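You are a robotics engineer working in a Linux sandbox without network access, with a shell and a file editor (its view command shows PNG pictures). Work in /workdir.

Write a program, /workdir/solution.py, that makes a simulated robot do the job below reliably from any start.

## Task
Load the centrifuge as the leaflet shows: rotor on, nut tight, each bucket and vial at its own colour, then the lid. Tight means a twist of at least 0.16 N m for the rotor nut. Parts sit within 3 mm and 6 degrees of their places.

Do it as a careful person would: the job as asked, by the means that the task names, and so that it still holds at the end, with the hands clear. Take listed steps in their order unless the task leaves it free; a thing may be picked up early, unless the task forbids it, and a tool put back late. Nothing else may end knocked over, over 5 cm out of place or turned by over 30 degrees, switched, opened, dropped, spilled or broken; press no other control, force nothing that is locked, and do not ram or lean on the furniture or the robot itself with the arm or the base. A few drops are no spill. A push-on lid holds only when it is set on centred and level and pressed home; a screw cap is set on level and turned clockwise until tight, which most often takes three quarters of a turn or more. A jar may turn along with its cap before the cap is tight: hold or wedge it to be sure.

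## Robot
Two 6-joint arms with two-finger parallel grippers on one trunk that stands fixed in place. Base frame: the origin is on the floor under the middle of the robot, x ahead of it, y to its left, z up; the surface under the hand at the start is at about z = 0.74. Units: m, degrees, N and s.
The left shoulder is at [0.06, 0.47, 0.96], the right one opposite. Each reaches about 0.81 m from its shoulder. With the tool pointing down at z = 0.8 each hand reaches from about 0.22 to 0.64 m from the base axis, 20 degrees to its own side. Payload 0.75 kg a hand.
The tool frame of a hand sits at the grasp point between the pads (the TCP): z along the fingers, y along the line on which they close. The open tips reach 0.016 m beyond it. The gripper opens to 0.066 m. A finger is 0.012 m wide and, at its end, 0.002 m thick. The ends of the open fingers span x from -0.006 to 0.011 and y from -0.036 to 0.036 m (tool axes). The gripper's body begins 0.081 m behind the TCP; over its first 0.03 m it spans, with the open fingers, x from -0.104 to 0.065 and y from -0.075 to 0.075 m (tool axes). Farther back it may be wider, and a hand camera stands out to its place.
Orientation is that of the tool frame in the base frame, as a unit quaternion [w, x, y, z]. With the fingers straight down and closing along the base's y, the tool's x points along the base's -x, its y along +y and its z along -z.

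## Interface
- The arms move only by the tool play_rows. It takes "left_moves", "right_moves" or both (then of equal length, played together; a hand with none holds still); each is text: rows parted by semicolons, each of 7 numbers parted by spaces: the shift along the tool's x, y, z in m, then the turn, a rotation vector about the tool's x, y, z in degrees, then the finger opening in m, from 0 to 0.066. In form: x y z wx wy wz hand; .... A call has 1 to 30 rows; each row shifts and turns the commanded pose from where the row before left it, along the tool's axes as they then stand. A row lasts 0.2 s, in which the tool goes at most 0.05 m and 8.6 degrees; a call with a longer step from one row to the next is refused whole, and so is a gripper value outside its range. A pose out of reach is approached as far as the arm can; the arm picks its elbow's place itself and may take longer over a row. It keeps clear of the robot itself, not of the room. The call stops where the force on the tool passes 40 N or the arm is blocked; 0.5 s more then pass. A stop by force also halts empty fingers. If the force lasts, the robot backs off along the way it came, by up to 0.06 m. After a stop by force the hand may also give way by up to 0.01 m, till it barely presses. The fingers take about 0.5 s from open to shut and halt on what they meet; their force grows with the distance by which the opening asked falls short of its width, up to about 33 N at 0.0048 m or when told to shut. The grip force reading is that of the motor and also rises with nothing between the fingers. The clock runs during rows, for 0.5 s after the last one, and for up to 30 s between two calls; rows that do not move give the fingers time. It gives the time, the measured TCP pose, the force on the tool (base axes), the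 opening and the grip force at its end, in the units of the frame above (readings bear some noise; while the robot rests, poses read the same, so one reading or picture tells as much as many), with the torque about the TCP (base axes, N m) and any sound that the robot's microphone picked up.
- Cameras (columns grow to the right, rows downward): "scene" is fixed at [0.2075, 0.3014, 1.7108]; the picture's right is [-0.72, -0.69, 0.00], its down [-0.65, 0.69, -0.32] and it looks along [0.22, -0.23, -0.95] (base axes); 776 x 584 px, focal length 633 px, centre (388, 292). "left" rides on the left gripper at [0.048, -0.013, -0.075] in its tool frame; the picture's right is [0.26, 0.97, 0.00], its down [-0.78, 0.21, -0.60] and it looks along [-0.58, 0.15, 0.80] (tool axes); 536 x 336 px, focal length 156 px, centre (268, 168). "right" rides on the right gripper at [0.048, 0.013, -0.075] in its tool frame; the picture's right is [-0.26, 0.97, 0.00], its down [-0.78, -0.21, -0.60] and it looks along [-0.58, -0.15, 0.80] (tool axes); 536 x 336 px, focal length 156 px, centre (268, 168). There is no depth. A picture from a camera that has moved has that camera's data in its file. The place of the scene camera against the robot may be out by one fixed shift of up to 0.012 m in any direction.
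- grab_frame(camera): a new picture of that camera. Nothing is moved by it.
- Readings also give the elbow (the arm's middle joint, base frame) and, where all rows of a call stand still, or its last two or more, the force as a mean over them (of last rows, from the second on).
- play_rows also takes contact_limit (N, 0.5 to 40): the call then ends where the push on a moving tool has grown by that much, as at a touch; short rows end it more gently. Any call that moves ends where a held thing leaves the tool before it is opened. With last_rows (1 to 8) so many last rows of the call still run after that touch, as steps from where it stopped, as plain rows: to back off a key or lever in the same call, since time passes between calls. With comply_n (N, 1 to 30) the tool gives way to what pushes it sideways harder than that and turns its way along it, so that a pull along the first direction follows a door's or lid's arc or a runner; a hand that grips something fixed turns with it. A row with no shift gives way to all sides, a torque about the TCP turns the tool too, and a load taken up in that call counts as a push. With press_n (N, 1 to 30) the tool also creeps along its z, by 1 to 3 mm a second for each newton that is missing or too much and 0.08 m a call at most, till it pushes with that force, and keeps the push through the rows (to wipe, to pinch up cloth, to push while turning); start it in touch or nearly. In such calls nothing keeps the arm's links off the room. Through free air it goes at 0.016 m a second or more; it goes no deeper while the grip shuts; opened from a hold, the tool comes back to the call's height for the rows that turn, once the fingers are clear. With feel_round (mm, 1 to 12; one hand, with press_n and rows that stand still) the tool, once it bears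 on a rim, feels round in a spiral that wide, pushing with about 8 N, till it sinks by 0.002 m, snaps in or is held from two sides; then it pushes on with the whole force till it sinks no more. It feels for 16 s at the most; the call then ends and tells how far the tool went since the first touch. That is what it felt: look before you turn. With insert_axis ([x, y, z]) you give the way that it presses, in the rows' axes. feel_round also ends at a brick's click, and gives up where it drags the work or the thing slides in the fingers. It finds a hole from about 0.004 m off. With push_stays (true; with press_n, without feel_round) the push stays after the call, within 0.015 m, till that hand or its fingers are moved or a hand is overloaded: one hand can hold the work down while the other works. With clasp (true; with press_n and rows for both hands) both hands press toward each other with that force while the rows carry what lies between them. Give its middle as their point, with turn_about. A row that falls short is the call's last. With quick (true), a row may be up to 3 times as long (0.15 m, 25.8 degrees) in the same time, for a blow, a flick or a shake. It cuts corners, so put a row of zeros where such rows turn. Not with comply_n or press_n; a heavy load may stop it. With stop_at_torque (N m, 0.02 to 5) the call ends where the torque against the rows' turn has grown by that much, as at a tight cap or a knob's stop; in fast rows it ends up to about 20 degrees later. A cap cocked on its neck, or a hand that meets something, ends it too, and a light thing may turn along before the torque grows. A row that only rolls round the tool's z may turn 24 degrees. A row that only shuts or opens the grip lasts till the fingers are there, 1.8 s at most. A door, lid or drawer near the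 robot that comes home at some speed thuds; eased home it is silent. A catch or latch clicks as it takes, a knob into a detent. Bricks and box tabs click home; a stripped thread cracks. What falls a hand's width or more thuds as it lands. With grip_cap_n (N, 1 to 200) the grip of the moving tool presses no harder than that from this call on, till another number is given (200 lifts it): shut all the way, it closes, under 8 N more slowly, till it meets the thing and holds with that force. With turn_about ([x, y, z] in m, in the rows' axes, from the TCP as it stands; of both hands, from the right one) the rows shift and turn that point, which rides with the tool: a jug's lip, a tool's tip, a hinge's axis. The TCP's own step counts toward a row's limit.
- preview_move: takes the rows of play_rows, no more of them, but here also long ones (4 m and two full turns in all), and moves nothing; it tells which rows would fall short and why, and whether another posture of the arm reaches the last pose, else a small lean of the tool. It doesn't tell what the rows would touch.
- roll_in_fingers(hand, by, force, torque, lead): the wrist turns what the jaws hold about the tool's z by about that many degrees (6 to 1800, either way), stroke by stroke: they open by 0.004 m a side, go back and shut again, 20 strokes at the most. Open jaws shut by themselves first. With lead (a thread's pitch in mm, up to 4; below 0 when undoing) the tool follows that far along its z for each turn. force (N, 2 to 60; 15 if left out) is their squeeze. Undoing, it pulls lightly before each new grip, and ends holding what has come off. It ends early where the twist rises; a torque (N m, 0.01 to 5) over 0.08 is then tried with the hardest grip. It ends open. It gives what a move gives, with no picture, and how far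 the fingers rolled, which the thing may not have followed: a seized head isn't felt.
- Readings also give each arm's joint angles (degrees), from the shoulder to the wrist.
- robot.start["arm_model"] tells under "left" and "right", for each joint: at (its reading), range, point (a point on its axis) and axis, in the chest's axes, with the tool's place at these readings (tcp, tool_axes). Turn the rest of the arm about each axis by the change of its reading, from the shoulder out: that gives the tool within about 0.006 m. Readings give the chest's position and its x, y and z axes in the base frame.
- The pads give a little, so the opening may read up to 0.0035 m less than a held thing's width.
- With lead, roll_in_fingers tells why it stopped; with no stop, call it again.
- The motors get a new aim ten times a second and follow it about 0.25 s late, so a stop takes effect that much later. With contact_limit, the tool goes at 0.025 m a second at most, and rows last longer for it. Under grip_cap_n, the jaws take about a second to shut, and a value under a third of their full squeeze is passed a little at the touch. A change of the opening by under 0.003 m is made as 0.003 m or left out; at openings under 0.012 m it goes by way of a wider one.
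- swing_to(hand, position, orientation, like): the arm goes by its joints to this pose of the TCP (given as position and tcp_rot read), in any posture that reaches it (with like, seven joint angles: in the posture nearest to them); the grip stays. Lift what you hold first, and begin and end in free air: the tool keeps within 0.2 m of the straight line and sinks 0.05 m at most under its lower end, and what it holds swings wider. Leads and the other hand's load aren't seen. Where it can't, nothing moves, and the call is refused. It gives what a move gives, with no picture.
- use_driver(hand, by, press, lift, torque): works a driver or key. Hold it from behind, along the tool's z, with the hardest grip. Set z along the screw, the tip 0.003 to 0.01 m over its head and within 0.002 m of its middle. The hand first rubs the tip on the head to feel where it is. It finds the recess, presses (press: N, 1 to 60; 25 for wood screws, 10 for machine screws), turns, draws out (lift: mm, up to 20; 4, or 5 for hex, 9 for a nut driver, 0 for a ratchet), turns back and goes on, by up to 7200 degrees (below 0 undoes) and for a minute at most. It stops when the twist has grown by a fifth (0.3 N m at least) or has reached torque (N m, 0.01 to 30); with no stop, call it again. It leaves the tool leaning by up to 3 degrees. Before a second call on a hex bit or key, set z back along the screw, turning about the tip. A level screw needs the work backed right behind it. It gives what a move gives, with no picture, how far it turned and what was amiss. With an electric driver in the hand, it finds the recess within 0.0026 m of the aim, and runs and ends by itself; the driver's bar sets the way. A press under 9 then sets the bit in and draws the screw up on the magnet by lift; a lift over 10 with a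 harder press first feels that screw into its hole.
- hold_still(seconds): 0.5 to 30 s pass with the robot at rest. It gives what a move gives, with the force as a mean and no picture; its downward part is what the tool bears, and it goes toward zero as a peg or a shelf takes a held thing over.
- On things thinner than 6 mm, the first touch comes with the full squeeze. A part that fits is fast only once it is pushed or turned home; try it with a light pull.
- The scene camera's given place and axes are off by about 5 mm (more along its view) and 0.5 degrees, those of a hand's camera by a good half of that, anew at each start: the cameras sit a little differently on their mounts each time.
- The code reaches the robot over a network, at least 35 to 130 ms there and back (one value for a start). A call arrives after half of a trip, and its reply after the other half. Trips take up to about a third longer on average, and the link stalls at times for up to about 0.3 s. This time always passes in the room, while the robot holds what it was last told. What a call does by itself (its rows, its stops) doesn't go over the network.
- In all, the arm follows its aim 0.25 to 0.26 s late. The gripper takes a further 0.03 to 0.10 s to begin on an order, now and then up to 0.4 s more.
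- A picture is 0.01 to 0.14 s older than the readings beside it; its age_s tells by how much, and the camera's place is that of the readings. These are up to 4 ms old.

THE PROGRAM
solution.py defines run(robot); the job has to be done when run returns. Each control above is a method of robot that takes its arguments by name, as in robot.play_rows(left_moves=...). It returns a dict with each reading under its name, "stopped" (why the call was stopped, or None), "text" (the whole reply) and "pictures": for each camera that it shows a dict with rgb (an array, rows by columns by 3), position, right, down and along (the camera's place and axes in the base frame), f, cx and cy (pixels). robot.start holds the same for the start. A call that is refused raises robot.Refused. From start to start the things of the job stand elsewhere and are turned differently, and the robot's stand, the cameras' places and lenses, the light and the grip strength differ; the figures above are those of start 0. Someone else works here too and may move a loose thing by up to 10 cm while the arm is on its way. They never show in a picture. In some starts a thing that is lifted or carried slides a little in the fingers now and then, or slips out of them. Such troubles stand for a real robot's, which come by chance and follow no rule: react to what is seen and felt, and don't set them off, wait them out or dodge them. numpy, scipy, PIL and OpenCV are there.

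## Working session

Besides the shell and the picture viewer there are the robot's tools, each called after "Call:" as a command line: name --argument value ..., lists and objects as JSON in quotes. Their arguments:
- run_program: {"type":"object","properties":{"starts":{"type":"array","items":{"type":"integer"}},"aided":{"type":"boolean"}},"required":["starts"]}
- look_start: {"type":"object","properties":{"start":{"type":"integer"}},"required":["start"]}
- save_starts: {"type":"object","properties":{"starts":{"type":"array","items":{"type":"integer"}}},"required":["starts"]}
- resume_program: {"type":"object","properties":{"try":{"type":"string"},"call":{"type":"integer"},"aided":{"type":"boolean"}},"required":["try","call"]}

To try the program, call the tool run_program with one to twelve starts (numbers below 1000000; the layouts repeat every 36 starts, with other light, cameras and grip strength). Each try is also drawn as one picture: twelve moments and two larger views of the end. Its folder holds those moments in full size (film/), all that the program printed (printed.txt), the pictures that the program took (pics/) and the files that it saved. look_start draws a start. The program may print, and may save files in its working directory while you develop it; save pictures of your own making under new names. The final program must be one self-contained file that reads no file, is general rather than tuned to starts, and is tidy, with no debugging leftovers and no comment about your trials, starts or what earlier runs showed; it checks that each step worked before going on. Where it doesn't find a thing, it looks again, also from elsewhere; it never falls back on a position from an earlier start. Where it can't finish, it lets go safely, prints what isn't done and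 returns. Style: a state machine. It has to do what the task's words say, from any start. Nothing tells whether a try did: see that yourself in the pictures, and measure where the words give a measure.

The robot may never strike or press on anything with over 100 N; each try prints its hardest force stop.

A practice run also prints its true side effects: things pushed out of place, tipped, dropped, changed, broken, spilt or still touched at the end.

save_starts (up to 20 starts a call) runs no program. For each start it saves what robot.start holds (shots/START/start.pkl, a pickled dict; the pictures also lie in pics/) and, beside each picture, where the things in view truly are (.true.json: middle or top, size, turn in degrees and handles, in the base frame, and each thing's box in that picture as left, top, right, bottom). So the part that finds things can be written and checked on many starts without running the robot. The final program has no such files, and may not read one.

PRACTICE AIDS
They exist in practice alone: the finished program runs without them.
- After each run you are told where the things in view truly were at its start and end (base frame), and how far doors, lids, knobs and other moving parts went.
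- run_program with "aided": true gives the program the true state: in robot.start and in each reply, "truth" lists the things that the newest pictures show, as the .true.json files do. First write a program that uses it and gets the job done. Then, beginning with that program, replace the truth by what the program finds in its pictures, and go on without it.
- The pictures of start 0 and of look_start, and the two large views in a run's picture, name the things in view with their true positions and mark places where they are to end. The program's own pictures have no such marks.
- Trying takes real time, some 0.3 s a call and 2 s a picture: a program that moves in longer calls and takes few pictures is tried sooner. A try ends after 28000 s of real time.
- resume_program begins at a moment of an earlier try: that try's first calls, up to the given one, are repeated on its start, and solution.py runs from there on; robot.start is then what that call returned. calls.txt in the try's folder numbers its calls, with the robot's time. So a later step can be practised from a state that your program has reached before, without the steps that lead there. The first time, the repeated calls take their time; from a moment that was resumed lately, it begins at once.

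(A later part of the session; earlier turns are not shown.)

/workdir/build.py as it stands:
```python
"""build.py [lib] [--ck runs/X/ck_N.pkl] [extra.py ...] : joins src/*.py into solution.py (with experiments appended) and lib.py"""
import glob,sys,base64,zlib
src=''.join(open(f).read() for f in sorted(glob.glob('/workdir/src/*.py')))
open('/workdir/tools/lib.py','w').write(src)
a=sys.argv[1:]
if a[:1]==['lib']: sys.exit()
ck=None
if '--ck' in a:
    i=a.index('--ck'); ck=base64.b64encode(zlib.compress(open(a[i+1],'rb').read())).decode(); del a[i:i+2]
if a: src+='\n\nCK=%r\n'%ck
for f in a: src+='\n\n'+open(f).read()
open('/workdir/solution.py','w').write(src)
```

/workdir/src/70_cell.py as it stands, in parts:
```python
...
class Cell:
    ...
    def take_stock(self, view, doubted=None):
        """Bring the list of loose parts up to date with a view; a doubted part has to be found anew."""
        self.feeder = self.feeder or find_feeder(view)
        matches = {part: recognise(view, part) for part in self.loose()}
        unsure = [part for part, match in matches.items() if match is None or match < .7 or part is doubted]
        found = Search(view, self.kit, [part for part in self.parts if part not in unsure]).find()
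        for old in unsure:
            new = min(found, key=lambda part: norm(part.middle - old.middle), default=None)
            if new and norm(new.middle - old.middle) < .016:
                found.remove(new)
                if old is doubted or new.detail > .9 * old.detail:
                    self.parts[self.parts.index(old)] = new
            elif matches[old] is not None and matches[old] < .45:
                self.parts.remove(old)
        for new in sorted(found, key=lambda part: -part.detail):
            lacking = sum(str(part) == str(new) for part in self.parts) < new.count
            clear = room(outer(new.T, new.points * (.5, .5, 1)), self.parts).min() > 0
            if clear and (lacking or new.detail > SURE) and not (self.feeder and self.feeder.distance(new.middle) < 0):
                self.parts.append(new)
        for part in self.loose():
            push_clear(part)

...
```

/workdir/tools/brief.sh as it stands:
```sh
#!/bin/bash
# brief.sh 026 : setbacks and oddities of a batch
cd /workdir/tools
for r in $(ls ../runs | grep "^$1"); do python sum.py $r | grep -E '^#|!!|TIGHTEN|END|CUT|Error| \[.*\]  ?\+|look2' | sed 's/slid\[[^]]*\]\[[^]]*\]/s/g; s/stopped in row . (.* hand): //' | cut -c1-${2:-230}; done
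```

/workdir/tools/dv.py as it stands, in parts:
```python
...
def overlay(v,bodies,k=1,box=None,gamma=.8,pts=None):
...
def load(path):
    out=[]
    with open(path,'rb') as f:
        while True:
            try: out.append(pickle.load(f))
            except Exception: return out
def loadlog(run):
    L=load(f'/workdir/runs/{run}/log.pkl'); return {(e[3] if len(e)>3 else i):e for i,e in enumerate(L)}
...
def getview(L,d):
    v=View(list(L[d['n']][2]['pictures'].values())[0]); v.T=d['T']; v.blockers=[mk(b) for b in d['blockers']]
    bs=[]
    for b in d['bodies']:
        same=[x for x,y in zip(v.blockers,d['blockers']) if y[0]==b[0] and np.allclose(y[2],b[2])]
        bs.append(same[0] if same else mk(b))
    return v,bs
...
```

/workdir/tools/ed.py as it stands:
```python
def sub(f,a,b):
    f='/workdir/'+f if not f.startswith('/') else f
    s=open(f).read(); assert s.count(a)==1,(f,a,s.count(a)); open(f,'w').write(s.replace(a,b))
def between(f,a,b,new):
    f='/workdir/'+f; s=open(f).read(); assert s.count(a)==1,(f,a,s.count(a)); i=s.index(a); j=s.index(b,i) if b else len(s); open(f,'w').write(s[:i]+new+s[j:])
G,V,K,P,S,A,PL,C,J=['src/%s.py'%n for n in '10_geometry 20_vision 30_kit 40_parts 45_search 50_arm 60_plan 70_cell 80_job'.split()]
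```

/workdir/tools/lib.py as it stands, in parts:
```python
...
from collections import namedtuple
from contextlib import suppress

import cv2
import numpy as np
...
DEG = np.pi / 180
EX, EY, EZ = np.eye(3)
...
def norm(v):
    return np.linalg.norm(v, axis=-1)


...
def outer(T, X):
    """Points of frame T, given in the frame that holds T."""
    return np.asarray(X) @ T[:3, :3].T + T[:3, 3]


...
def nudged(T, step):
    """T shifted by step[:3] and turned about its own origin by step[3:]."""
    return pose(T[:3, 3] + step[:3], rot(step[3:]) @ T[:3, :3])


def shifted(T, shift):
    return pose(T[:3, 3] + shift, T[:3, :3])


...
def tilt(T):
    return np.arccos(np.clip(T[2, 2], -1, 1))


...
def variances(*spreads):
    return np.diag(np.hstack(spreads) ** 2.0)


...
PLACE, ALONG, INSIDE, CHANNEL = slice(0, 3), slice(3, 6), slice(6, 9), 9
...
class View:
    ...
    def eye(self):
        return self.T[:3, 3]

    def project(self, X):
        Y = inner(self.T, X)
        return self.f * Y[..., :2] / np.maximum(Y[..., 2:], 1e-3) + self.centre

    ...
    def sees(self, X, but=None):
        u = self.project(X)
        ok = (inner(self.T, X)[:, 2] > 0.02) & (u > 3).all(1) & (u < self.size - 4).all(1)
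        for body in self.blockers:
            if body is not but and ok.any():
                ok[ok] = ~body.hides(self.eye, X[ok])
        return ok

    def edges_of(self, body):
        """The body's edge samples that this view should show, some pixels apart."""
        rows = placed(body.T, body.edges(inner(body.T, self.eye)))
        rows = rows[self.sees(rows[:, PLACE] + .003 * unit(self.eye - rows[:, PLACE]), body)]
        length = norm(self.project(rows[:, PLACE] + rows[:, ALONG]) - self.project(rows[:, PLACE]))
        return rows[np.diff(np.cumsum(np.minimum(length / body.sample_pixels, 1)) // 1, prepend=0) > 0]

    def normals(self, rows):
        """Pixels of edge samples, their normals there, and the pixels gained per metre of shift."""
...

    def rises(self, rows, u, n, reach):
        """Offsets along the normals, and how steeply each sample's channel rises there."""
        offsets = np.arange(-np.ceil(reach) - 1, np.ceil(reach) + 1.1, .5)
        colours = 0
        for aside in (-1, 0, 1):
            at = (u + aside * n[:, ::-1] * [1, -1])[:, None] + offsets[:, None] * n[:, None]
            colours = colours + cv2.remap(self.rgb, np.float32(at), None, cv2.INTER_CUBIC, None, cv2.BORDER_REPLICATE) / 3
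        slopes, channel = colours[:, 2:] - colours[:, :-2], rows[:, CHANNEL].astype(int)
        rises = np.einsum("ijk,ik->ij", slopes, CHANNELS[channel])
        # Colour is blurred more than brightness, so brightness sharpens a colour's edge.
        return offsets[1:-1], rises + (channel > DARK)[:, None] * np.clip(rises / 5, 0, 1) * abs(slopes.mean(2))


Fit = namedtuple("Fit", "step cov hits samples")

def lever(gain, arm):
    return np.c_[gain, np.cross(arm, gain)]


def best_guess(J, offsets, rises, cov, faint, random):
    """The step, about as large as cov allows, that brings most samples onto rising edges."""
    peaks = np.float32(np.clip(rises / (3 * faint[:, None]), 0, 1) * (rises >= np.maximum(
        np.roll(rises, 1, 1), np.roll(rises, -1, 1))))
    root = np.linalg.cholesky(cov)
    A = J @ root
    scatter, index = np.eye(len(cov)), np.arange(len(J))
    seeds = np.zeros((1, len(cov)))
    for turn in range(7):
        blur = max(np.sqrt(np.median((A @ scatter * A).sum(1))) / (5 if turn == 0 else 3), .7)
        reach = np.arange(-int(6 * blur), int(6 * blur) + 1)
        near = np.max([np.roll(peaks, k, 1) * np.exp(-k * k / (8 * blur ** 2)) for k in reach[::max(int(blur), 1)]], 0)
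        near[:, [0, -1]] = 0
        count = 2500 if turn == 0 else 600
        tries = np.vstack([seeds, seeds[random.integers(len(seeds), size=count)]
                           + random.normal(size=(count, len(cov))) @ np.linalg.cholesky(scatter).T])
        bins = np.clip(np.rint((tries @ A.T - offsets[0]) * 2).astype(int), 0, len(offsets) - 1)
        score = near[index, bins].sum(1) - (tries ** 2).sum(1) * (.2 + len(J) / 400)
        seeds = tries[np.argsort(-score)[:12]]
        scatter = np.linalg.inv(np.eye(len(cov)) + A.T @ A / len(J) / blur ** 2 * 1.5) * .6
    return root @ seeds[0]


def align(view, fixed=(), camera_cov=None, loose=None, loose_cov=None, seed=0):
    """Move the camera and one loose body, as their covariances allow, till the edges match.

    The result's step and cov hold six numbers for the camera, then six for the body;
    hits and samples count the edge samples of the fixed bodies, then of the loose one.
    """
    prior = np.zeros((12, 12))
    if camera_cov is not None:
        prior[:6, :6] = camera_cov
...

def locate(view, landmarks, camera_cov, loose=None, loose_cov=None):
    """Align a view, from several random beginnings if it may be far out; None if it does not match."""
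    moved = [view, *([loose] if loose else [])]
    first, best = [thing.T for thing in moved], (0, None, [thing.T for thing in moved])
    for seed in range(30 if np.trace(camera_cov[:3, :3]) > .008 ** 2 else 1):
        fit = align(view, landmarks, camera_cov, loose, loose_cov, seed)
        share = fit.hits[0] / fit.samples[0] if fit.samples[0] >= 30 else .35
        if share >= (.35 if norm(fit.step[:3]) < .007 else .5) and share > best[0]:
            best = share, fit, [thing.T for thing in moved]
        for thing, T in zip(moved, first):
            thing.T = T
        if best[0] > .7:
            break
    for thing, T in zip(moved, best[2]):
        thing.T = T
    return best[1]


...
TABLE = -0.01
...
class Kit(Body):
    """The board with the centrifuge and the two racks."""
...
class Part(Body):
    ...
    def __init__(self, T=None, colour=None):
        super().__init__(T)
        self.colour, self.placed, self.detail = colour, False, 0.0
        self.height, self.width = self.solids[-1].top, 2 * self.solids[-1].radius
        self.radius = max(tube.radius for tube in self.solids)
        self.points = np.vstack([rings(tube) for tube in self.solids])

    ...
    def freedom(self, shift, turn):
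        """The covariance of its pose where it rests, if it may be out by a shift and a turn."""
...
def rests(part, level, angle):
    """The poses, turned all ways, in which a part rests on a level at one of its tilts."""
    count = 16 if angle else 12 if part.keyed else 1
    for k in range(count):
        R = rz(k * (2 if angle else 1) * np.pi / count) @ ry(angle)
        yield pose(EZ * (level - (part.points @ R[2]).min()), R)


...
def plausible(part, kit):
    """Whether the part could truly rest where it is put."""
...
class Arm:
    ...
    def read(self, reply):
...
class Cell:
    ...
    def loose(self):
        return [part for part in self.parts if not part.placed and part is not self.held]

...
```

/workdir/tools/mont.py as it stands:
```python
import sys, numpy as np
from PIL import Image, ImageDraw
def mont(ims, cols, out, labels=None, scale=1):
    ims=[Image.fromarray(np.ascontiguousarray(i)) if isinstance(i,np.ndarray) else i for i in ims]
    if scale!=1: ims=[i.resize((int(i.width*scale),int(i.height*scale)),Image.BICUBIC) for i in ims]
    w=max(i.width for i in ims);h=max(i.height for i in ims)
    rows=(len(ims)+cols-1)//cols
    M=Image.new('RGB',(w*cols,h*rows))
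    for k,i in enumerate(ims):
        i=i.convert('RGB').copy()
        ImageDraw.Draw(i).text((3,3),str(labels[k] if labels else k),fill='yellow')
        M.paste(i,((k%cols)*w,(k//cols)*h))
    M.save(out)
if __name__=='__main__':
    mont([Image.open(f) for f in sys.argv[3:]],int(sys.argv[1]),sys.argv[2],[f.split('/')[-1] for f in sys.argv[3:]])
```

```bash
cd /workdir/tools; ./brief.sh 027 260; python sum.py 027_start231 | cut -c1-400
```

```text
# 027_start195
46 rotor nut t50 L-38/9.8 STAGE  - [rotor nut[-87 310 2] t49 d974] + [rotor nut[-87 314 2] t91 d794]
49 rotor nut t91 L68/14.9 STAGE  - [rotor nut[-87 314 2] t91 d0] + [rotor nut[-88 311 2] t47 d590]
51 rotor nut t47 L30/7.0 STAGE  - [rotor nut[-89 312 3] t42 d659] + [rotor nut[-89 311 -0] t5 d637]
53 rotor nut t5 L7/6.6 STAGE  - [rotor nut[-89 311 -0] t5 d0] + [rotor nut[-88 315 2] t91 d837]
55 rotor nut t91 L60/12.0 STAGE  - [rotor nut[-88 315 2] t91 d0] + [rotor nut[-88 308 2] t48 d1085] !!57: the rotor nut is not where it was
59 SURVEY  - [rotor nut[-88 308 2] t48 d400] + [rotor nut[-88 304 12] t49 d367]
65 rotor nut t49 L-45/7.1 STAGE  - [rotor nut[-88 304 12] t49 d0] + [rotor nut[-87 313 2] t49 d489]
67 rotor nut t49 L30/10.0 STAGE  - [rotor nut[-87 313 2] t49 d0] + [rotor nut[-89 311 -1] t7 d574]
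69 rotor nut t7 L7/6.6 STAGE  - [rotor nut[-89 311 -1] t7 d0] + [rotor nut[-88 315 2] t92 d833]
71 rotor nut t92 L60/15.0 STAGE  - [rotor nut[-88 315 2] t92 d0] + [rotor nut[-89 309 2] t49 d751]
73 rotor nut t49 L15/7.8 STAGE  - [rotor nut[-88 309 2] t49 d1003] + [rotor nut[-88 310 -2] t5 d596] !!76: the rotor nut is not where it was
78 SURVEY  - [rotor nut[-88 310 -2] t5 d400] + [rotor nut[-89 311 2] t50 d378]
84 rotor nut t50 L-45/9.4 STAGE  - [rotor nut[-89 310 2] t49 d802] + [rotor nut[-88 314 2] t91 d881]
86 rotor nut t91 L60/15.1 STAGE  - [rotor nut[-88 314 2] t91 d0] + [rotor nut[-88 308 2] t49 d1052]
88 rotor nut t49 L-45/7.2 STAGE  - [rotor nut[-88 310 3] t48 d1043] + [rotor nut[-88 314 2] t92 d806]
90 rotor nut t92 L60/15.2 STAGE  - [rotor nut[-88 314 2] t92 d0] + [rotor nut[-88 308 2] t48 d981]
92 rotor nut t48 L-45/7.2 STAGE  - [rotor nut[-88 310 3] t48 d982] + [rotor nut[-88 315 2] t92 d928] !!94: the rotor nut is not where it was
96 SURVEY  - [rotor nut[-88 315 2] t92 d400] + [rotor nut[-88 306 12] t49 d367]
102 rotor nut t49 L-45/7.1 STAGE  - [rotor nut[-88 306 12] t49 d0] + [rotor nut[-87 311 -1] t8 d514]
105 rotor nut t8 L0/8.1 STAGE  - [rotor nut[-87 311 -1] t8 d0] + [rotor nut[-88 309 3] t50 d1004]
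157 TIGHTEN stop@247 stop@254
511 END real 2097 of 2438 ['the rotor nu
# 027_start199
0 SURVEY  - [red vial[-16 145 9] t87 d473] + [red vial[-12 142 7] t83 d439]
65 TIGHTEN stop@158 stop@164
300 red vial t81 L-75/16.4 STAGE  - [red vial[-15 145 7] t81 d0] + [red vial[-17 143 8] t90 d561]
328 red vial R15/0.3 !!333: the red vial is not where it was
368 red vial t89 L-0/57.5 STAGE s  [('left hand out of reach, approached as far as the arm can', 'row 3 (row 3: jo !!386: the left arm could not reach its aim
394 SURVEY  - [red vial[-51 110 8] t89 d0] + [red vial[-46 126 8] t88 d503]
400 red vial t88 L68/64.7 STAGE !!408: the left arm was the force on the tool 
416 red vial t89 L-75/41.9 STAGE !!426: the left arm was the force on the tool 
568 END real 2291 of 2552 ['the red vial
# 027_start207
0 SURVEY look2 look2
95 TIGHTEN stop@191 stop@197
405 blue vial L7/0.1 (0.6 0.1 36) s (-1.7 0.3 5) !!431: the blue vial did not stay where it was put
467 END real 1791 of 1957 ['the blue via
# 027_start214
73 TIGHTEN stop@301 stop@309
363 red bucket L23/1.9  - [red bucket[-125 -46 23] t0 d0] + [red bucket[-124 -131 12] t84 d350]
387 red bucket L23/1.9  - [red bucket[-124 -131 12] t84 d350] + [red bucket[-126 -154 12] t84 d251] (0.6 -0.5 30) (1.0 -0.0 7)
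412 red bucket t84 R75/13.5 STAGE  - [red bucket[-126 -154 12] t84 d0] + [red bucket[-125 -150 14] t82 d750]
659 END real 2309 of 2546 []
# 027_start220
14 rotor R38/5.2 !!27: the right arm was the held thing left 
30 SURVEY  - [] + [rotor[ 94 -201 12] t0 d690]
60 rotor nut t49 L38/10.6 STAGE  - [rotor nut[-131 306 12] t49 d0] + [rotor nut[-130 309 1] t48 d702]
65 rotor nut t48 L38/10.6 STAGE  - [rotor nut[-131 309 2] t49 d886] + [rotor nut[-131 309 4] t93 d794]
67 rotor nut t93 L52/14.3 STAGE  - [rotor nut[-131 309 4] t93 d0] + [rotor nut[-131 311 -1] t2 d602]
69 rotor nut t2 L7/9.9 STAGE  - [rotor nut[-131 311 -1] t2 d0] + [rotor nut[-131 315 2] t92 d907] !!72: the rotor nut is not where it was
74 SURVEY  - [rotor nut[-131 315 2] t92 d400] + [rotor nut[-131 309 2] t48 d729]
135 TIGHTEN stop@356 stop@362
626 lid L38/4.9  - [lid[ 67 211 28] t0 d0] + [lid[ 42 195 28] t0 d766]
654 END real 2409 of 2666 ['the right ar
# 027_start225
87 TIGHTEN stop@303 stop@310
583 END real 2119 of 2278 []
# 027_start226
88 TIGHTEN stop@306 stop@313
585 END real 2292 of 2440 []
# 027_start231
0 SURVEY  - [blue vial[-153 302 20] t0 d619, rotor nut[-87 323 -2] t0 d454] + [rotor nut[-87 310 2] t49 d428, blue vial[-155 267 30] t0 d592]  - [] + [lid[ 68 210 28] t0 d541]  - [] + [red bucket[ -28 -159 23] t0 d498]
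51 rotor nut t49 L-45/7.3 STAGE  - [rotor nut[-87 309 1] t48 d1076] + [rotor nut[-87 315 2] t92 d877] !!53: the rotor nut is not where it was
55 SURVEY  - [rotor nut[-87 315 2] t92 d400, lid[ 68 210 28] t0 d400] + [rotor nut[-86 324 -2] t0 d433]  - [rotor nut[-86 324 -2] t0 d433] + [rotor nut[-88 310 2] t49 d408]  - [] + [lid[ 68 211 28] t0 d544]
65 rotor nut t49 L15/8.1 STAGE  - [rotor nut[-89 309 1] t49 d790] + [rotor nut[-88 310 -2] t3 d671]
67 rotor nut t3 L0/7.0 STAGE  - [rotor nut[-88 310 -2] t3 d0] + [rotor nut[-88 309 2] t51 d1011]
71 rotor nut t45 L23/6.8 STAGE s !!93: the rotor nut did not stay where it was put
95 SURVEY  - [rotor nut[-124 -94 8] t0 d400, lid[ 68 211 28] t0 d400] + [rotor nut[-119 -92 12] t90 d624]  - [] + [lid[ 68 211 28] t0 d566]
108 rotor nut t92 R-90/22.0 STAGE  - [rotor nut[-124 -93 14] t92 d0] + [rotor nut[-119 -94 13] t89 d760]
111 rotor nut t89 L-45/11.6 STAGE  - [rotor nut[-120 -96 14] t89 d1303] + [rotor nut[-124 -94 13] t92 d1245]
115 rotor nut t92 R-90/22.1 STAGE  - [rotor nut[-124 -94 13] t92 d0] + [rotor nut[-119 -93 13] t91 d916]
119 rotor nut t91 R-52/12.3 STAGE !!122: the rotor nut is not where it was
124 SURVEY  - [rotor nut[-124 -93 14] t91 d400, lid[ 68 211 28] t0 d400] + [rotor nut[-119 -92 12] t90 d624]  - [] + [lid[ 68 211 28] t0 d510]
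135 rotor nut t90 L-52/13.7 STAGE  - [rotor nut[-120 -96 13] t89 d1014] + [rotor nut[-124 -94 13] t93 d1145]
137 rotor nut t93 R-90/22.9 STAGE  - [rotor nut[-124 -94 13] t93 d0] + [rotor nut[-120 -94 12] t48 d832]
141 rotor nut t48 R38/7.2 STAGE  - [rotor nut[-120 -94 12] t48 d0] + [rotor nut[-120 -94 11] t86 d809]
143 rotor nut t86 L-45/12.1 STAGE  - [rotor nut[-120 -96 13] t88 d1037] + [rotor nut[-125 -94 13] t93 d1269]
147 rotor nut t93 R-90/22.3 STAGE  - [rotor nut[-125 -94 13] t93 d0] + [rotor nut[-119 -93 12] t92 d827] !!151: the rotor nut is not where it was
153 SURVEY  - [lid[ 68 211 28] t0 d400] + []  - [] + [lid[ 68 211 28] t0 d546]
167 rotor nut t93 R-0/25.9 STAGE  - [rotor nut[-124 -94 13] t93 d0] + [rotor nut[-118 -95 13] t89 d933]
170 rotor nut t89 L-45/10.5 STAGE  - [rotor nut[-120 -96 13] t88 d1153] + [rotor nut[-124 -94 13] t93 d1263]
173 rotor nut t93 R-90/25.7 STAGE  - [blue bucket[-125 -175 23] t0 d912, rotor nut[-124 -94 13] t93 d0] + [rotor nut[-119 -93 13] t89 d949]
177 rotor nut t89 L-45/10.5 STAGE  - [rotor nut[-120 -96 14] t89 d1208] + [rotor nut[-124 -94 13] t92 d1173, blue bucket[-125 -179 23] t0 d190] !!181: the rotor nut is not where it was
183 SURVEY  - [rotor nut[-124 -94 13] t92 d400, lid[ 68 211 28] t0 d400] + [rotor nut[-119 -92 12] t90 d625]  - [] + [lid[ 68 211 28] t0 d517]
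197 rotor nut t91 R-90/24.5 STAGE  - [rotor nut[-123 -93 14] t91 d0] + [rotor nut[-119 -93 13] t90 d828]
204 rotor nut t90 R-0/25.4 STAGE  - [rotor nut[-123 -94 12] t90 d0] + [rotor nut[-118 -95 13] t91 d629]
207 rotor nut t91 L-45/13.2 STAGE  - [rotor nut[-120 -96 14] t90 d1225] + [rotor nut[-125 -94 14] t92 d1298] !!210: the rotor nut is not where it was
212 SURVEY  - [rotor nut[-125 -94 14] t92 d400, lid[ 68 211 28] t0 d400] + [rotor nut[-119 -92 12] t90 d653]  - [] + [lid[ 68 211 28] t0 d542]
225 rotor nut t93 R-90/24.6 STAGE  - [rotor nut[-124 -93 15] t93 d0] + [rotor nut[-119 -93 12] t90 d771]
232 rotor nut t91 R-0/25.5 STAGE  - [rotor nut[-123 -94 12] t91 d0] + [rotor nut[-118 -94 13] t87 d709]
235 rotor nut t87 L68/13.6 STAGE !!239: the rotor nut is not where it was
243 END real 1523 of 2023 ['the rotor nu
# 027_start235
0 SURVEY  - [] + [red vial[-48 109 8] t89 d261]  - [] + [blue bucket[-134 -166 23] t0 d708, red bucket[ -28 -160 23] t0 d563]  - [] + [blue bucket[ -47 -295 23] t0 d650, rotor[ 89 -200 12] t0 d606]
73 TIGHTEN stop@170 stop@177
179 SURVEY  - [red vial[-48 109 8] t89 d261] + []  - [] + [red vial[-50 109 9] t88 d482]
511 END real 2137 of 2309 []
# 027_start239
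0 SURVEY  - [] + [rotor nut[-152 283 8] t0 d639, blue vial[-62 200 30] t0 d510, red vial[-175 161 20] t0 d354]  - [] + [blue bucket[-121 -125 23] t0 d610]
107 TIGHTEN stop@475 stop@482
484 SURVEY  - [] + [blue bucket[ -29 -225 23] t0 d639, blue bucket[-121 -126 23] t0 d627, red bucket[ -29 -160 23] t0 d567, blue vial[-191 237 -2] t88 d541, red 
686 blue vial t88 L45/14.2 STAGE  - [] + [red vial[-175 162 20] t0 d544] s
711 red vial R38/3.6  - [red vial[-164 200 -1] t88 d333] + [] s (0.4 -0.0 34) s (0.6 -0.2 3)
793 END real 2640 of 2828 []
# 027_start243
0 SURVEY look2
35 rotor L15/0.7  - [rotor[-150 2 12] t0 d0] + []
38 SURVEY  - [] + [rotor[-149 1 12] t0 d537]
94 TIGHTEN stop@189 stop@196
459 END real 1831 of 2024 ['a part is no
# 027_start250
39 rotor nut L30/4.7  - [rotor nut[-75 262 8] t0 d0] + [rotor nut[-135 271 8] t0 d1005]
69 TIGHTEN stop@292 stop@298
590 END real 2224 of 2414 []
# 027_start231
0 SURVEY  - [blue vial[-153 302 20] t0 d619, rotor nut[-87 323 -2] t0 d454] + [rotor nut[-87 310 2] t49 d428, blue vial[-155 267 30] t0 d592]  - [] + [lid[ 68 210 28] t0 d541]  - [] + [red bucket[ -28 -159 23] t0 d498]
14 rotor R30/3.4 (-0.4 -0.0 18) (-0.2 0.4 1)
42 rotor nut t49 L15/7.8 STAGE
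45 rotor nut t49 L-45/8.6 STAGE
47 rotor nut t49 L30/9.2 STAGE
49 rotor nut t45 L15/6.4 STAGE
51 rotor nut t49 L-45/7.3 STAGE  - [rotor nut[-87 309 1] t48 d1076] + [rotor nut[-87 315 2] t92 d877] !!53: the rotor nut is not where it was
55 SURVEY  - [rotor nut[-87 315 2] t92 d400, lid[ 68 210 28] t0 d400] + [rotor nut[-86 324 -2] t0 d433]  - [rotor nut[-86 324 -2] t0 d433] + [rotor nut[-88 310 2] t49 d408]  - [] + [lid[ 68 211 28] t0 d544]
65 rotor nut t49 L15/8.1 STAGE  - [rotor nut[-89 309 1] t49 d790] + [rotor nut[-88 310 -2] t3 d671]
67 rotor nut t3 L0/7.0 STAGE  - [rotor nut[-88 310 -2] t3 d0] + [rotor nut[-88 309 2] t51 d1011]
69 rotor nut t51 L15/8.2 STAGE
71 rotor nut t45 L23/6.8 STAGE slid[ 0.6 0. -1.2][ 0. 0.8 -0. ] !!93: the rotor nut did not stay where it was put
95 SURVEY  - [rotor nut[-124 -94 8] t0 d400, lid[ 68 211 28] t0 d400] + [rotor nut[-119 -92 12] t90 d624]  - [] + [lid[ 68 211 28] t0 d566]
105 rotor nut t90 R-52/12.3 STAGE
108 rotor nut t92 R-90/22.0 STAGE  - [rotor nut[-124 -93 14] t92 d0] + [rotor nut[-119 -94 13] t89 d760]
111 rotor nut t89 L-45/11.6 STAGE  - [rotor nut[-120 -96 14] t89 d1303] + [rotor nut[-124 -94 13] t92 d1245]
115 rotor nut t92 R-90/22.1 STAGE  - [rotor nut[-124 -94 13] t92 d0] + [rotor nut[-119 -93 13] t91 d916]
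119 rotor nut t91 R-52/12.3 STAGE !!122: the rotor nut is not where it was
124 SURVEY  - [rotor nut[-124 -93 14] t91 d400, lid[ 68 211 28] t0 d400] + [rotor nut[-119 -92 12] t90 d624]  - [] + [lid[ 68 211 28] t0 d510]
135 rotor nut t90 L-52/13.7 STAGE  - [rotor nut[-120 -96 13] t89 d1014] + [rotor nut[-124 -94 13] t93 d1145]
137 rotor nut t93 R-90/22.9 STAGE  - [rotor nut[-124 -94 13] t93 d0] + [rotor nut[-120 -94 12] t48 d832]
141 rotor nut t48 R38/7.2 STAGE  - [rotor nut[-120 -94 12] t48 d0] + [rotor nut[-120 -94 11] t86 d809]
143 rotor nut t86 L-45/12.1 STAGE  - [rotor nut[-120 -96 13] t88 d1037] + [rotor nut[-125 -94 13] t93 d1269]
147 rotor nut t93 R-90/22.3 STAGE  - [rotor nut[-125 -94 13] t93 d0] + [rotor nut[-119 -93 12] t92 d827] !!151: the rotor nut is not where it was
153 SURVEY  - [lid[ 68 211 28] t0 d400] + []  - [] + [lid[ 68 211 28] t0 d546]
165 rotor nut t90 L-52/13.7 STAGE
167 rotor nut t93 R-0/25.9 STAGE  - [rotor nut[-124 -94 13] t93 d0] + [rotor nut[-118 -95 13] t89 d933]
170 rotor nut t89 L-45/10.5 STAGE  - [rotor nut[-120 -96 13] t88 d1153] + [rotor nut[-124 -94 13] t93 d1263]
173 rotor nut t93 R-90/25.7 STAGE  - [blue bucket[-125 -175 23] t0 d912, rotor nut[-124 -94 13] t93 d0] + [rotor nut[-119 -93 13] t89 d949]
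177 rotor nut t89 L-45/10.5 STAGE  - [rotor nut[-120 -96 14] t89 d1208] + [rotor nut[-124 -94 13] t92 d1173, blue bucket[-125 -179 23] t0 d190] !!181: the rotor nut is not where it was
183 SURVEY  - [rotor nut[-124 -94 13] t92 d400, lid[ 68 211 28] t0 d400] + [rotor nut[-119 -92 12] t90 d625]  - [] + [lid[ 68 211 28] t0 d517]
194 rotor nut t90 R-52/15.3 STAGE
197 rotor nut t91 R-90/24.5 STAGE  - [rotor nut[-123 -93 14] t91 d0] + [rotor nut[-119 -93 13] t90 d828]
200 rotor nut t90 L-67/15.3 STAGE
204 rotor nut t90 R-0/25.4 STAGE  - [rotor nut[-123 -94 12] t90 d0] + [rotor nut[-118 -95 13] t91 d629]
207 rotor nut t91 L-45/13.2 STAGE  - [rotor nut[-120 -96 14] t90 d1225] + [rotor nut[-125 -94 14] t92 d1298] !!210: the rotor nut is not where it was
212 SURVEY  - [rotor nut[-125 -94 14] t92 d400, lid[ 68 211 28] t0 d400] + [rotor nut[-119 -92 12] t90 d653]  - [] + [lid[ 68 211 28] t0 d542]
222 rotor nut t90 R-52/15.3 STAGE
225 rotor nut t93 R-90/24.6 STAGE  - [rotor nut[-124 -93 15] t93 d0] + [rotor nut[-119 -93 12] t90 d771]
228 rotor nut t90 L-67/15.3 STAGE
232 rotor nut t91 R-0/25.5 STAGE  - [rotor nut[-123 -94 12] t91 d0] + [rotor nut[-118 -94 13] t87 d709]
235 rotor nut t87 L68/13.6 STAGE !!239: the rotor nut is not where it was
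241 FINISH
243 END real 1523 of 2023 ['the rotor nu
```

```bash
cd /workdir/tools; cat > nutv.py <<'EOF'
from dv import *
run=sys.argv[1]; ns=eval(sys.argv[2]); kind=sys.argv[3] if len(sys.argv)>3 else 'rotor nut'
L=loadlog(run); V=load(f'/workdir/runs/{run}/views.pkl'); ims=[]; lab=[]
for n in ns:
    d=[d for d in V if d['n']==n][-1]; v,bs=getview(L,d); b=[b for b in bs if getattr(b,'kind','')==kind]
    if not b: continue
    u=v.project(b[0].middle); r=30
    for marks in (0,1): ims.append(overlay(v,b[:1]*marks,4,(u[0]-r,u[1]-r,u[0]+r,u[1]+r))); lab.append('%d t%.0f'%(n,tilt(b[0].T)/DEG))
mont(ims,6,'/workdir/view/a.png',lab)
EOF
grep -E "stock" ../runs/027_start231/trace.txt | awk '{printf "%s ", $1}'; python nutv.py 027_start231 "[45,47,49,51,53,67,69,71,108,111,115,119]"
```

```text
3 7 9 12 14 16 45 47 49 51 53 59 63 65 67 69 71 74 99 103 105 108 111 115 119 122 128 133 135 137 141 143 147 151 158 163 165 167 170 173 177 181 187 192 194 197 200 204 207 210 216 220 222 225 228 232 235 239 
```

View /workdir/view/a.png

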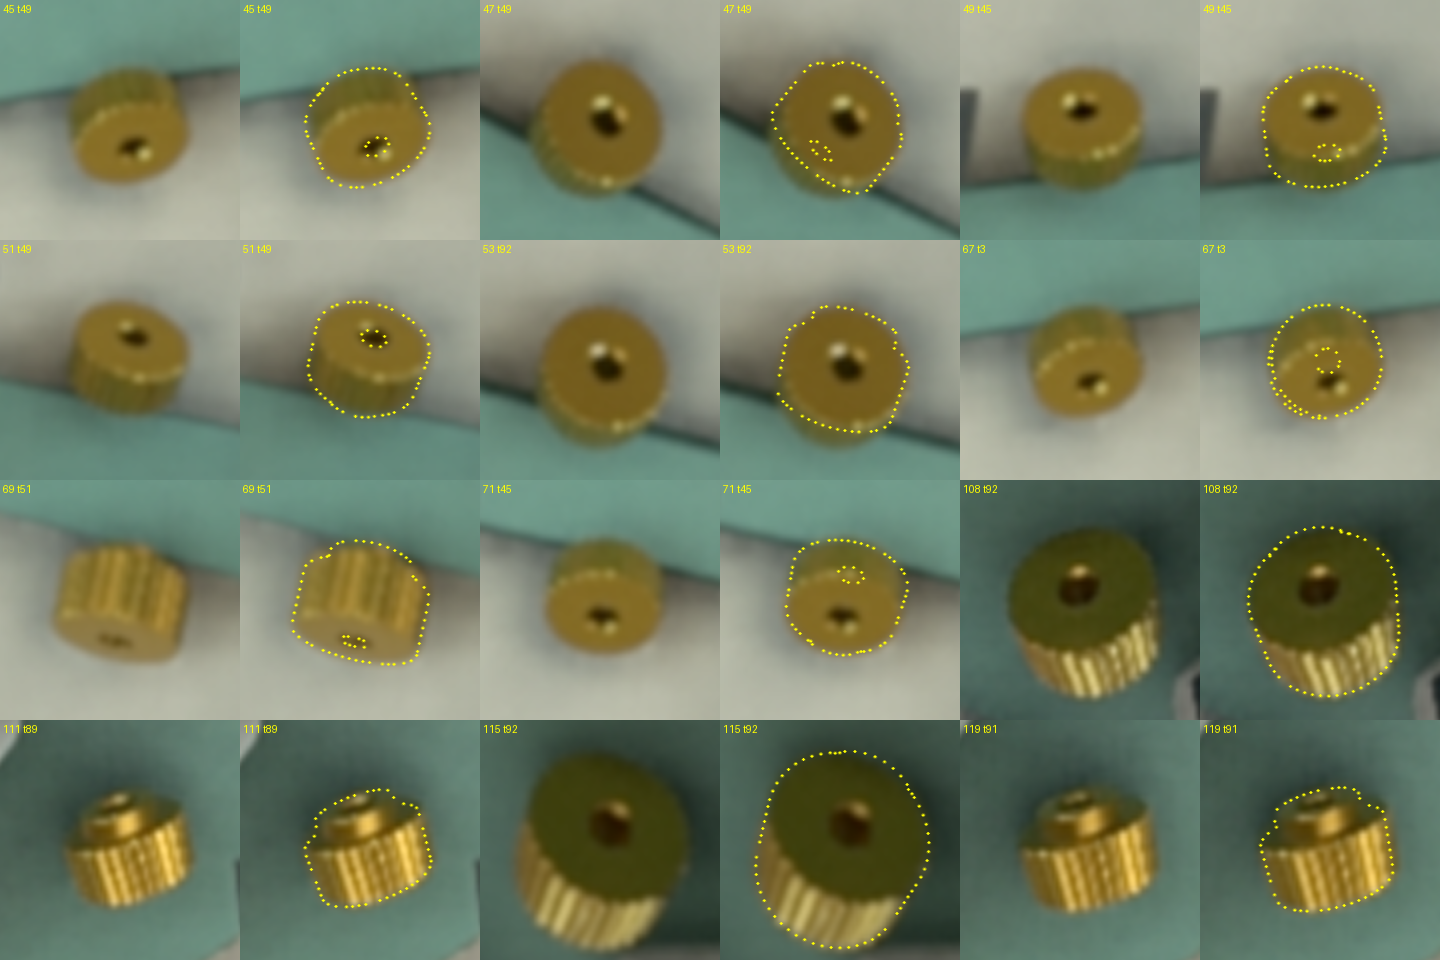

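```bash
cd /workdir/tools; cat > e1.py <<'EOF'
from ed import *
between(V,'def align(view,','def locate(','''def align(view, fixed=(), camera_cov=None, loose=None, loose_cov=None, seed=0, witnesses=()):
    """Move the camera and one loose body, as their covariances allow, till the edges match.

    If the camera is fixed, the loose body may also be matched in other views, the witnesses.
    The result's step and cov hold six numbers for the camera, then six for the body;
    hits and samples count the edge samples of the fixed bodies, then of the loose one.
    """
    prior = np.zeros((12, 12))
    if camera_cov is not None:
        prior[:6, :6] = camera_cov
    if loose:
        prior[6:, 6:] = loose_cov
    # The unknowns are counted in standard deviations along the directions that are free.
    sizes, directions = np.linalg.eigh(prior)
    modes = directions[:, sizes > 1e-12] * np.sqrt(sizes[sizes > 1e-12])
    sights = [(view, body) for body in fixed] + [(other, loose) for other in (view, *witnesses) if loose]
    first = [view.T, loose.T if loose else None]
    weight = cov = np.eye(modes.shape[1])
    step, random = np.zeros(len(cov)), np.random.default_rng(seed)
    hits = samples = (0, 0)
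    for stage in ("search", "search", 3.0, 2.0, 1.5, 1.5):
        edges = Edges(sights)
        if len(edges.places) < 5:
            break
        mine = np.array([body is loose for body in edges.bodies])
        J = np.c_[-lever(edges.gain, edges.places - view.eye), np.zeros((len(mine), 6))]
        if loose:
            J[mine, 6:] = lever(edges.gain, edges.places - loose.T[:3, 3])[mine]
        J = J @ modes
        if stage == "search":
            spread = np.sqrt(np.percentile((J @ cov * J).sum(1), 75))
            if spread > 1.0:
                some = slice(None, None, len(J) // 350 + 1)
                offsets, rises = edges.rises(min(3 * spread + 2, 60))
                step = step + best_guess(J[some], offsets, rises[some], cov, random)
            cov = np.linalg.inv(weight + J.T @ J / len(J) / max(spread / 2, 1) ** 2)
        else:
            error, trust = edges.nearest(stage)
            change = 0 * step
            for _ in range(6):
                w = trust / (1 + ((error - J @ change) / (stage / 3)) ** 2) ** 2 / .8 ** 2
                cov = np.linalg.inv(weight + J.T @ (J * w[:, None]))
                change = cov @ (J.T @ (w * error) - step)
            step = step + change
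            good = (trust > .3) & (abs(error - J @ change) < .8)
            hits, samples = ((good & ~mine).sum(), (good & mine).sum()), ((~mine).sum(), mine.sum())
        view.T = nudged(first[0], modes[:6] @ step)
        if loose:
            loose.T = nudged(first[1], modes[6:] @ step)
    return Fit(modes @ step, modes @ cov @ modes.T, hits, samples)


''')
sub(V,'def best_guess(J, offsets, rises, cov, faint, random):','def best_guess(J, offsets, rises, cov, random):')
between(V,'    peaks = np.float32(np.clip(rises','    root = ','''    peaks = np.float32(np.clip(rises / 3, 0, 1) * (rises >= np.maximum(np.roll(rises, 1, 1), np.roll(rises, -1, 1))))
''')
sub(V,'''Fit = namedtuple(''','''class Edges:
    """The edge samples that some views should show of some bodies; sights are pairs of the two."""

    def __init__(self, sights):
        self.groups, self.bodies, self.places, self.gain = [], [], np.zeros((0, 3)), np.zeros((0, 3))
        for view, body in sights:
            rows = view.edges_of(body)
            if len(rows):
                u, n, gain = view.normals(rows)
                self.groups.append((view, body, rows, u, n))
                self.bodies += [body] * len(rows)
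                self.places, self.gain = np.vstack([self.places, rows[:, PLACE]]), np.vstack([self.gain, gain])

    def rises(self, reach):
        """Offsets in pixels across the edges, and the rises there in units of the faintest that counts."""
        offsets = np.arange(-np.ceil(reach) - 1, np.ceil(reach) + 1.1, .5)
        return offsets[1:-1], np.vstack([view.rises(*samples, offsets) / body.faint for view, body, *samples in self.groups])

    def nearest(self, reach):
        """For each sample, the offset of the best edge close by, and how far it can be trusted."""
        offsets, rises = self.rises(reach)
        k = np.argmax((rises * np.exp(-.5 * (offsets / reach) ** 2))[:, 1:-1], 1) + 1
        before, peak, after = (rises[np.arange(len(k)), k + d] for d in (-1, 0, 1))
        error = offsets[k] + np.clip(.25 * (before - after) / np.minimum(before - 2 * peak + after, -1e-6), -.5, .5)
        return error, np.clip(peak - .7, 0, 1) * (peak > .9 * np.maximum(before, after))


Fit = namedtuple(''')
sub(V,'''    def rises(self, rows, u, n, reach):
        """Offsets along the normals, and how steeply each sample's channel rises there."""
        offsets = np.arange(-np.ceil(reach) - 1, np.ceil(reach) + 1.1, .5)
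''','''    def rises(self, rows, u, n, offsets):
        """How steeply each sample's channel rises at all but the outermost offsets along its normal."""
''')
sub(V,'return offsets[1:-1], rises + (channel','return rises + (channel')
s=open('/workdir/'+S).read()
s+='''

def reconsider(part, kit):
    """Settle how a part rests from all the views of it, as one alone can be ambiguous."""
    middle, seen_as, views = part.middle, part.T, []
    for view in map(copy, part.views):
        view.blockers = [body for body in view.blockers
                         if not isinstance(body, Part) or norm(body.middle - middle) > .016]
        views.append(view)
    best = (0, seen_as)
    for level, angle in itertools.product((0, TABLE), part.tilts):
        for T in rests(part, level, angle):
            part.T = shifted(T, (middle - outer(T, EZ * part.height / 2)) * [1, 1, 0])
            if plausible(part, kit):
                fit = align(views[-1], loose=part, loose_cov=part.freedom(.003, 10 * DEG), witnesses=views[:-1])
                score = fit.hits[1] - .6 * (fit.samples[1] - fit.hits[1])
                best = max(best, (score * plausible(part, kit), part.T), key=lambda pair: pair[0])
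    part.T = best[1]
    return best[0]
'''
open('/workdir/'+S,'w').write(s)
sub(G,'from contextlib import suppress\n','from contextlib import suppress\nfrom copy import copy\n')
sub(P,'self.colour, self.placed, self.detail = colour, False, 0.0','self.colour, self.placed, self.detail, self.views = colour, False, 0.0, []')
EOF
python e1.py; cd ..; python build.py lib; cd tools; cat > mv.py <<'EOF'
from dv import *
run=sys.argv[1]; lo,hi=int(sys.argv[2]),int(sys.argv[3]); kind=sys.argv[4] if len(sys.argv)>4 else 'rotor nut'; NV=4
L=loadlog(run); V=load(f'/workdir/runs/{run}/views.pkl'); hist=[]; last={}
for d in V:
    if len(d['bodies'])>4: last[d['n']]=d
for n,d in last.items():
    if not lo<=n<=hi: continue
    v,bs=getview(L,d); b=[b for b in bs if getattr(b,'kind','')==kind and (kind=='rotor nut' or b.lying)]
    if not b: continue
    p=b[0]; dist=norm(p.middle-v.eye); v.blockers=[x for x in v.blockers if not isinstance(x,Part)]+[x for x in bs if isinstance(x,Part)]
    if v.f/dist<550 or v.sees(outer(p.T,p.points[-20:]),p).mean()<.6: continue
    hist.append(v); p.views=hist[-NV:]; f=lambda p:'%s t%.0f h%.0f'%((p.middle*1000).round(1),tilt(p.T)/DEG,np.arctan2(p.T[1,2],p.T[0,2])/DEG)
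    s0=f(p); t0=time.time(); sc=reconsider(p,Kit()); fit=align(v,loose=p,loose_cov=variances([1e-5]*3,0,0,0))
    print(n,'res %.0f'%(v.f/dist),s0,'->',f(p),'score %.0f'%sc,'own %d/%d'%(fit.hits[1],fit.samples[1]),'%.1fs'%(time.time()-t0),flush=True)
EOF
python mv.py 027_start231 0 72 > /tmp/a.txt & python mv.py 027_start231 99 152 > /tmp/b.txt; wait; cat /tmp/a.txt; echo; cat /tmp/b.txt
```

```text
3 res 641 [-86.6 323.2  -2. ] t0 h0 -> [-86.8 322.1  -2. ] t0 h0 score 22 own 21/31 0.9s
7 res 605 [-87.5 310.3   1.8] t49 h69 -> [-87.8 309.1   2.2] t49 h89 score 36 own 27/34 3.4s
45 res 1108 [-87.7 308.6   1.4] t49 h103 -> [-87.9 308.3   2.6] t50 h93 score 97 own 56/59 4.8s
47 res 1129 [-86.3 313.3   1.6] t49 h-111 -> [-86.7 309.2   0.7] t47 h93 score 89 own 61/62 6.4s
49 res 1125 [-87.9 311.8   3. ] t45 h-91 -> [-88.1 308.7   2.2] t49 h85 score 115 own 59/60 8.1s
51 res 1096 [-87.2 308.1   1.1] t49 h90 -> [-87.6 308.5   0.3] t50 h83 score 154 own 48/56 7.9s
53 res 1139 [-87.5 314.5   2.3] t92 h-89 -> [-87.2 308.5  -0.8] t49 h88 score 190 own 60/62 8.8s
59 res 640 [-86.3 323.8  -2. ] t0 h0 -> [-87.7 308.6  -0.6] t48 h84 score 150 own 8/16 8.0s
63 res 620 [-88.  310.    1.9] t49 h69 -> [-86.7 308.6  -0.3] t49 h97 score 112 own 21/35 6.4s
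67 res 1037 [-88.4 310.1  -2.2] t3 h-112 -> [-87.2 309.1   0.2] t48 h93 score 108 own 30/58 6.5s
69 res 1189 [-88.1 309.3   2.1] t51 h89 -> [-88.1 308.6   2.6] t49 h88 score 132 own 48/62 6.0s
71 res 1108 [-88.4 311.3   2.6] t45 h-87 -> [-88.1 308.6   2.4] t49 h89 score 171 own 58/58 7.9s

99 res 968 [-119.4  -92.3   11.9] t90 h155 -> [-119.4  -92.8   12. ] t90 h154 score 21 own 23/29 1.0s
108 res 1295 [-123.8  -93.1   13.9] t92 h-32 -> [-119.6  -95.4   13.4] t88 h150 score 84 own 66/73 4.0s
111 res 1105 [-119.3  -94.    12.5] t89 h153 -> [-119.5  -95.2   13.4] t88 h151 score 110 own 39/50 5.2s
115 res 1409 [-124.4  -93.7   13.3] t92 h-28 -> [-119.8  -95.8   13.3] t89 h155 score 134 own 72/78 8.6s
119 res 1172 [-119.   -93.    12.6] t91 h150 -> [-119.9  -95.8   13.4] t89 h155 score 115 own 23/53 8.6s
122 res 1333 [-123.8  -92.8   14.2] t91 h-31 -> [-119.8  -95.7   13.4] t90 h156 score 103 own 49/78 8.6s
128 res 968 [-119.2  -92.3   11.8] t90 h154 -> [-120.   -95.8   13.5] t90 h155 score 112 own 23/29 8.7s
137 res 1341 [-124.1  -94.    13.1] t93 h-27 -> [-120.   -95.8   13.5] t90 h155 score 104 own 65/74 8.3s
141 res 1166 [-120.1  -93.7   12. ] t48 h163 -> [-119.7  -95.8   13.3] t89 h155 score 120 own 29/53 7.4s
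143 res 1120 [-119.7  -93.9   11.4] t86 h152 -> [-119.9  -96.1   13.1] t88 h153 score 95 own 19/48 7.1s
147 res 1406 [-124.6  -93.9   13.5] t93 h-29 -> [-120.   -96.2   13. ] t88 h153 score 135 own 67/76 8.0s
151 res 1150 [-118.9  -92.8   12.2] t92 h148 -> [-120.   -96.2   13. ] t88 h154 score 88 own 18/52 3.2s
```

```bash
cd /workdir/tools; cat > e1.py <<'EOF'
from ed import *
sub(S,'''    part.T = best[1]
    return best[0]
''','''    part.T = best[1]
    fit = align(views[-1], loose=part, loose_cov=part.freedom(.0015, 2 * DEG))
    if fit.hits[1] < .55 * fit.samples[1]:
        part.T, part.views = seen_as, part.views[-1:]
''')
between(C,'        for old in unsure:','        for new in sorted(found','''        for old in self.loose():
            new = min(found, key=lambda part: norm(part.middle - old.middle), default=None)
            if old in unsure and new and norm(new.middle - old.middle) < .016:
                found.remove(new)
                if old is doubted or new.detail > .9 * old.detail:
                    old.T, old.detail, old.colour = new.T, new.detail, new.colour
            elif matches[old] is not None and matches[old] < .45:
                self.parts.remove(old)
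''')
EOF
sed -n '/def take_stock/,/def take(/p' ../src/70_cell.py
```

```text
    def take_stock(self, view, doubted=None):
        """Bring the list of loose parts up to date with a view; a doubted part has to be found anew."""
        self.feeder = self.feeder or find_feeder(view)
        matches = {part: recognise(view, part) for part in self.loose()}
        unsure = [part for part, match in matches.items() if match is None or match < .7 or part is doubted]
        found = Search(view, self.kit, [part for part in self.parts if part not in unsure]).find()
        for old in unsure:
            new = min(found, key=lambda part: norm(part.middle - old.middle), default=None)
            if new and norm(new.middle - old.middle) < .016:
                found.remove(new)
                if old is doubted or new.detail > .9 * old.detail:
                    self.parts[self.parts.index(old)] = new
            elif matches[old] is not None and matches[old] < .45:
                self.parts.remove(old)
        for new in sorted(found, key=lambda part: -part.detail):
            lacking = sum(str(part) == str(new) for part in self.parts) < new.count
            clear = room(outer(new.T, new.points * (.5, .5, 1)), self.parts).min() > 0
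            if clear and (lacking or new.detail > SURE) and not (self.feeder and self.feeder.distance(new.middle) < 0):
                self.parts.append(new)
        for part in self.loose():
            push_clear(part)

    def take(self, arm, part):
```

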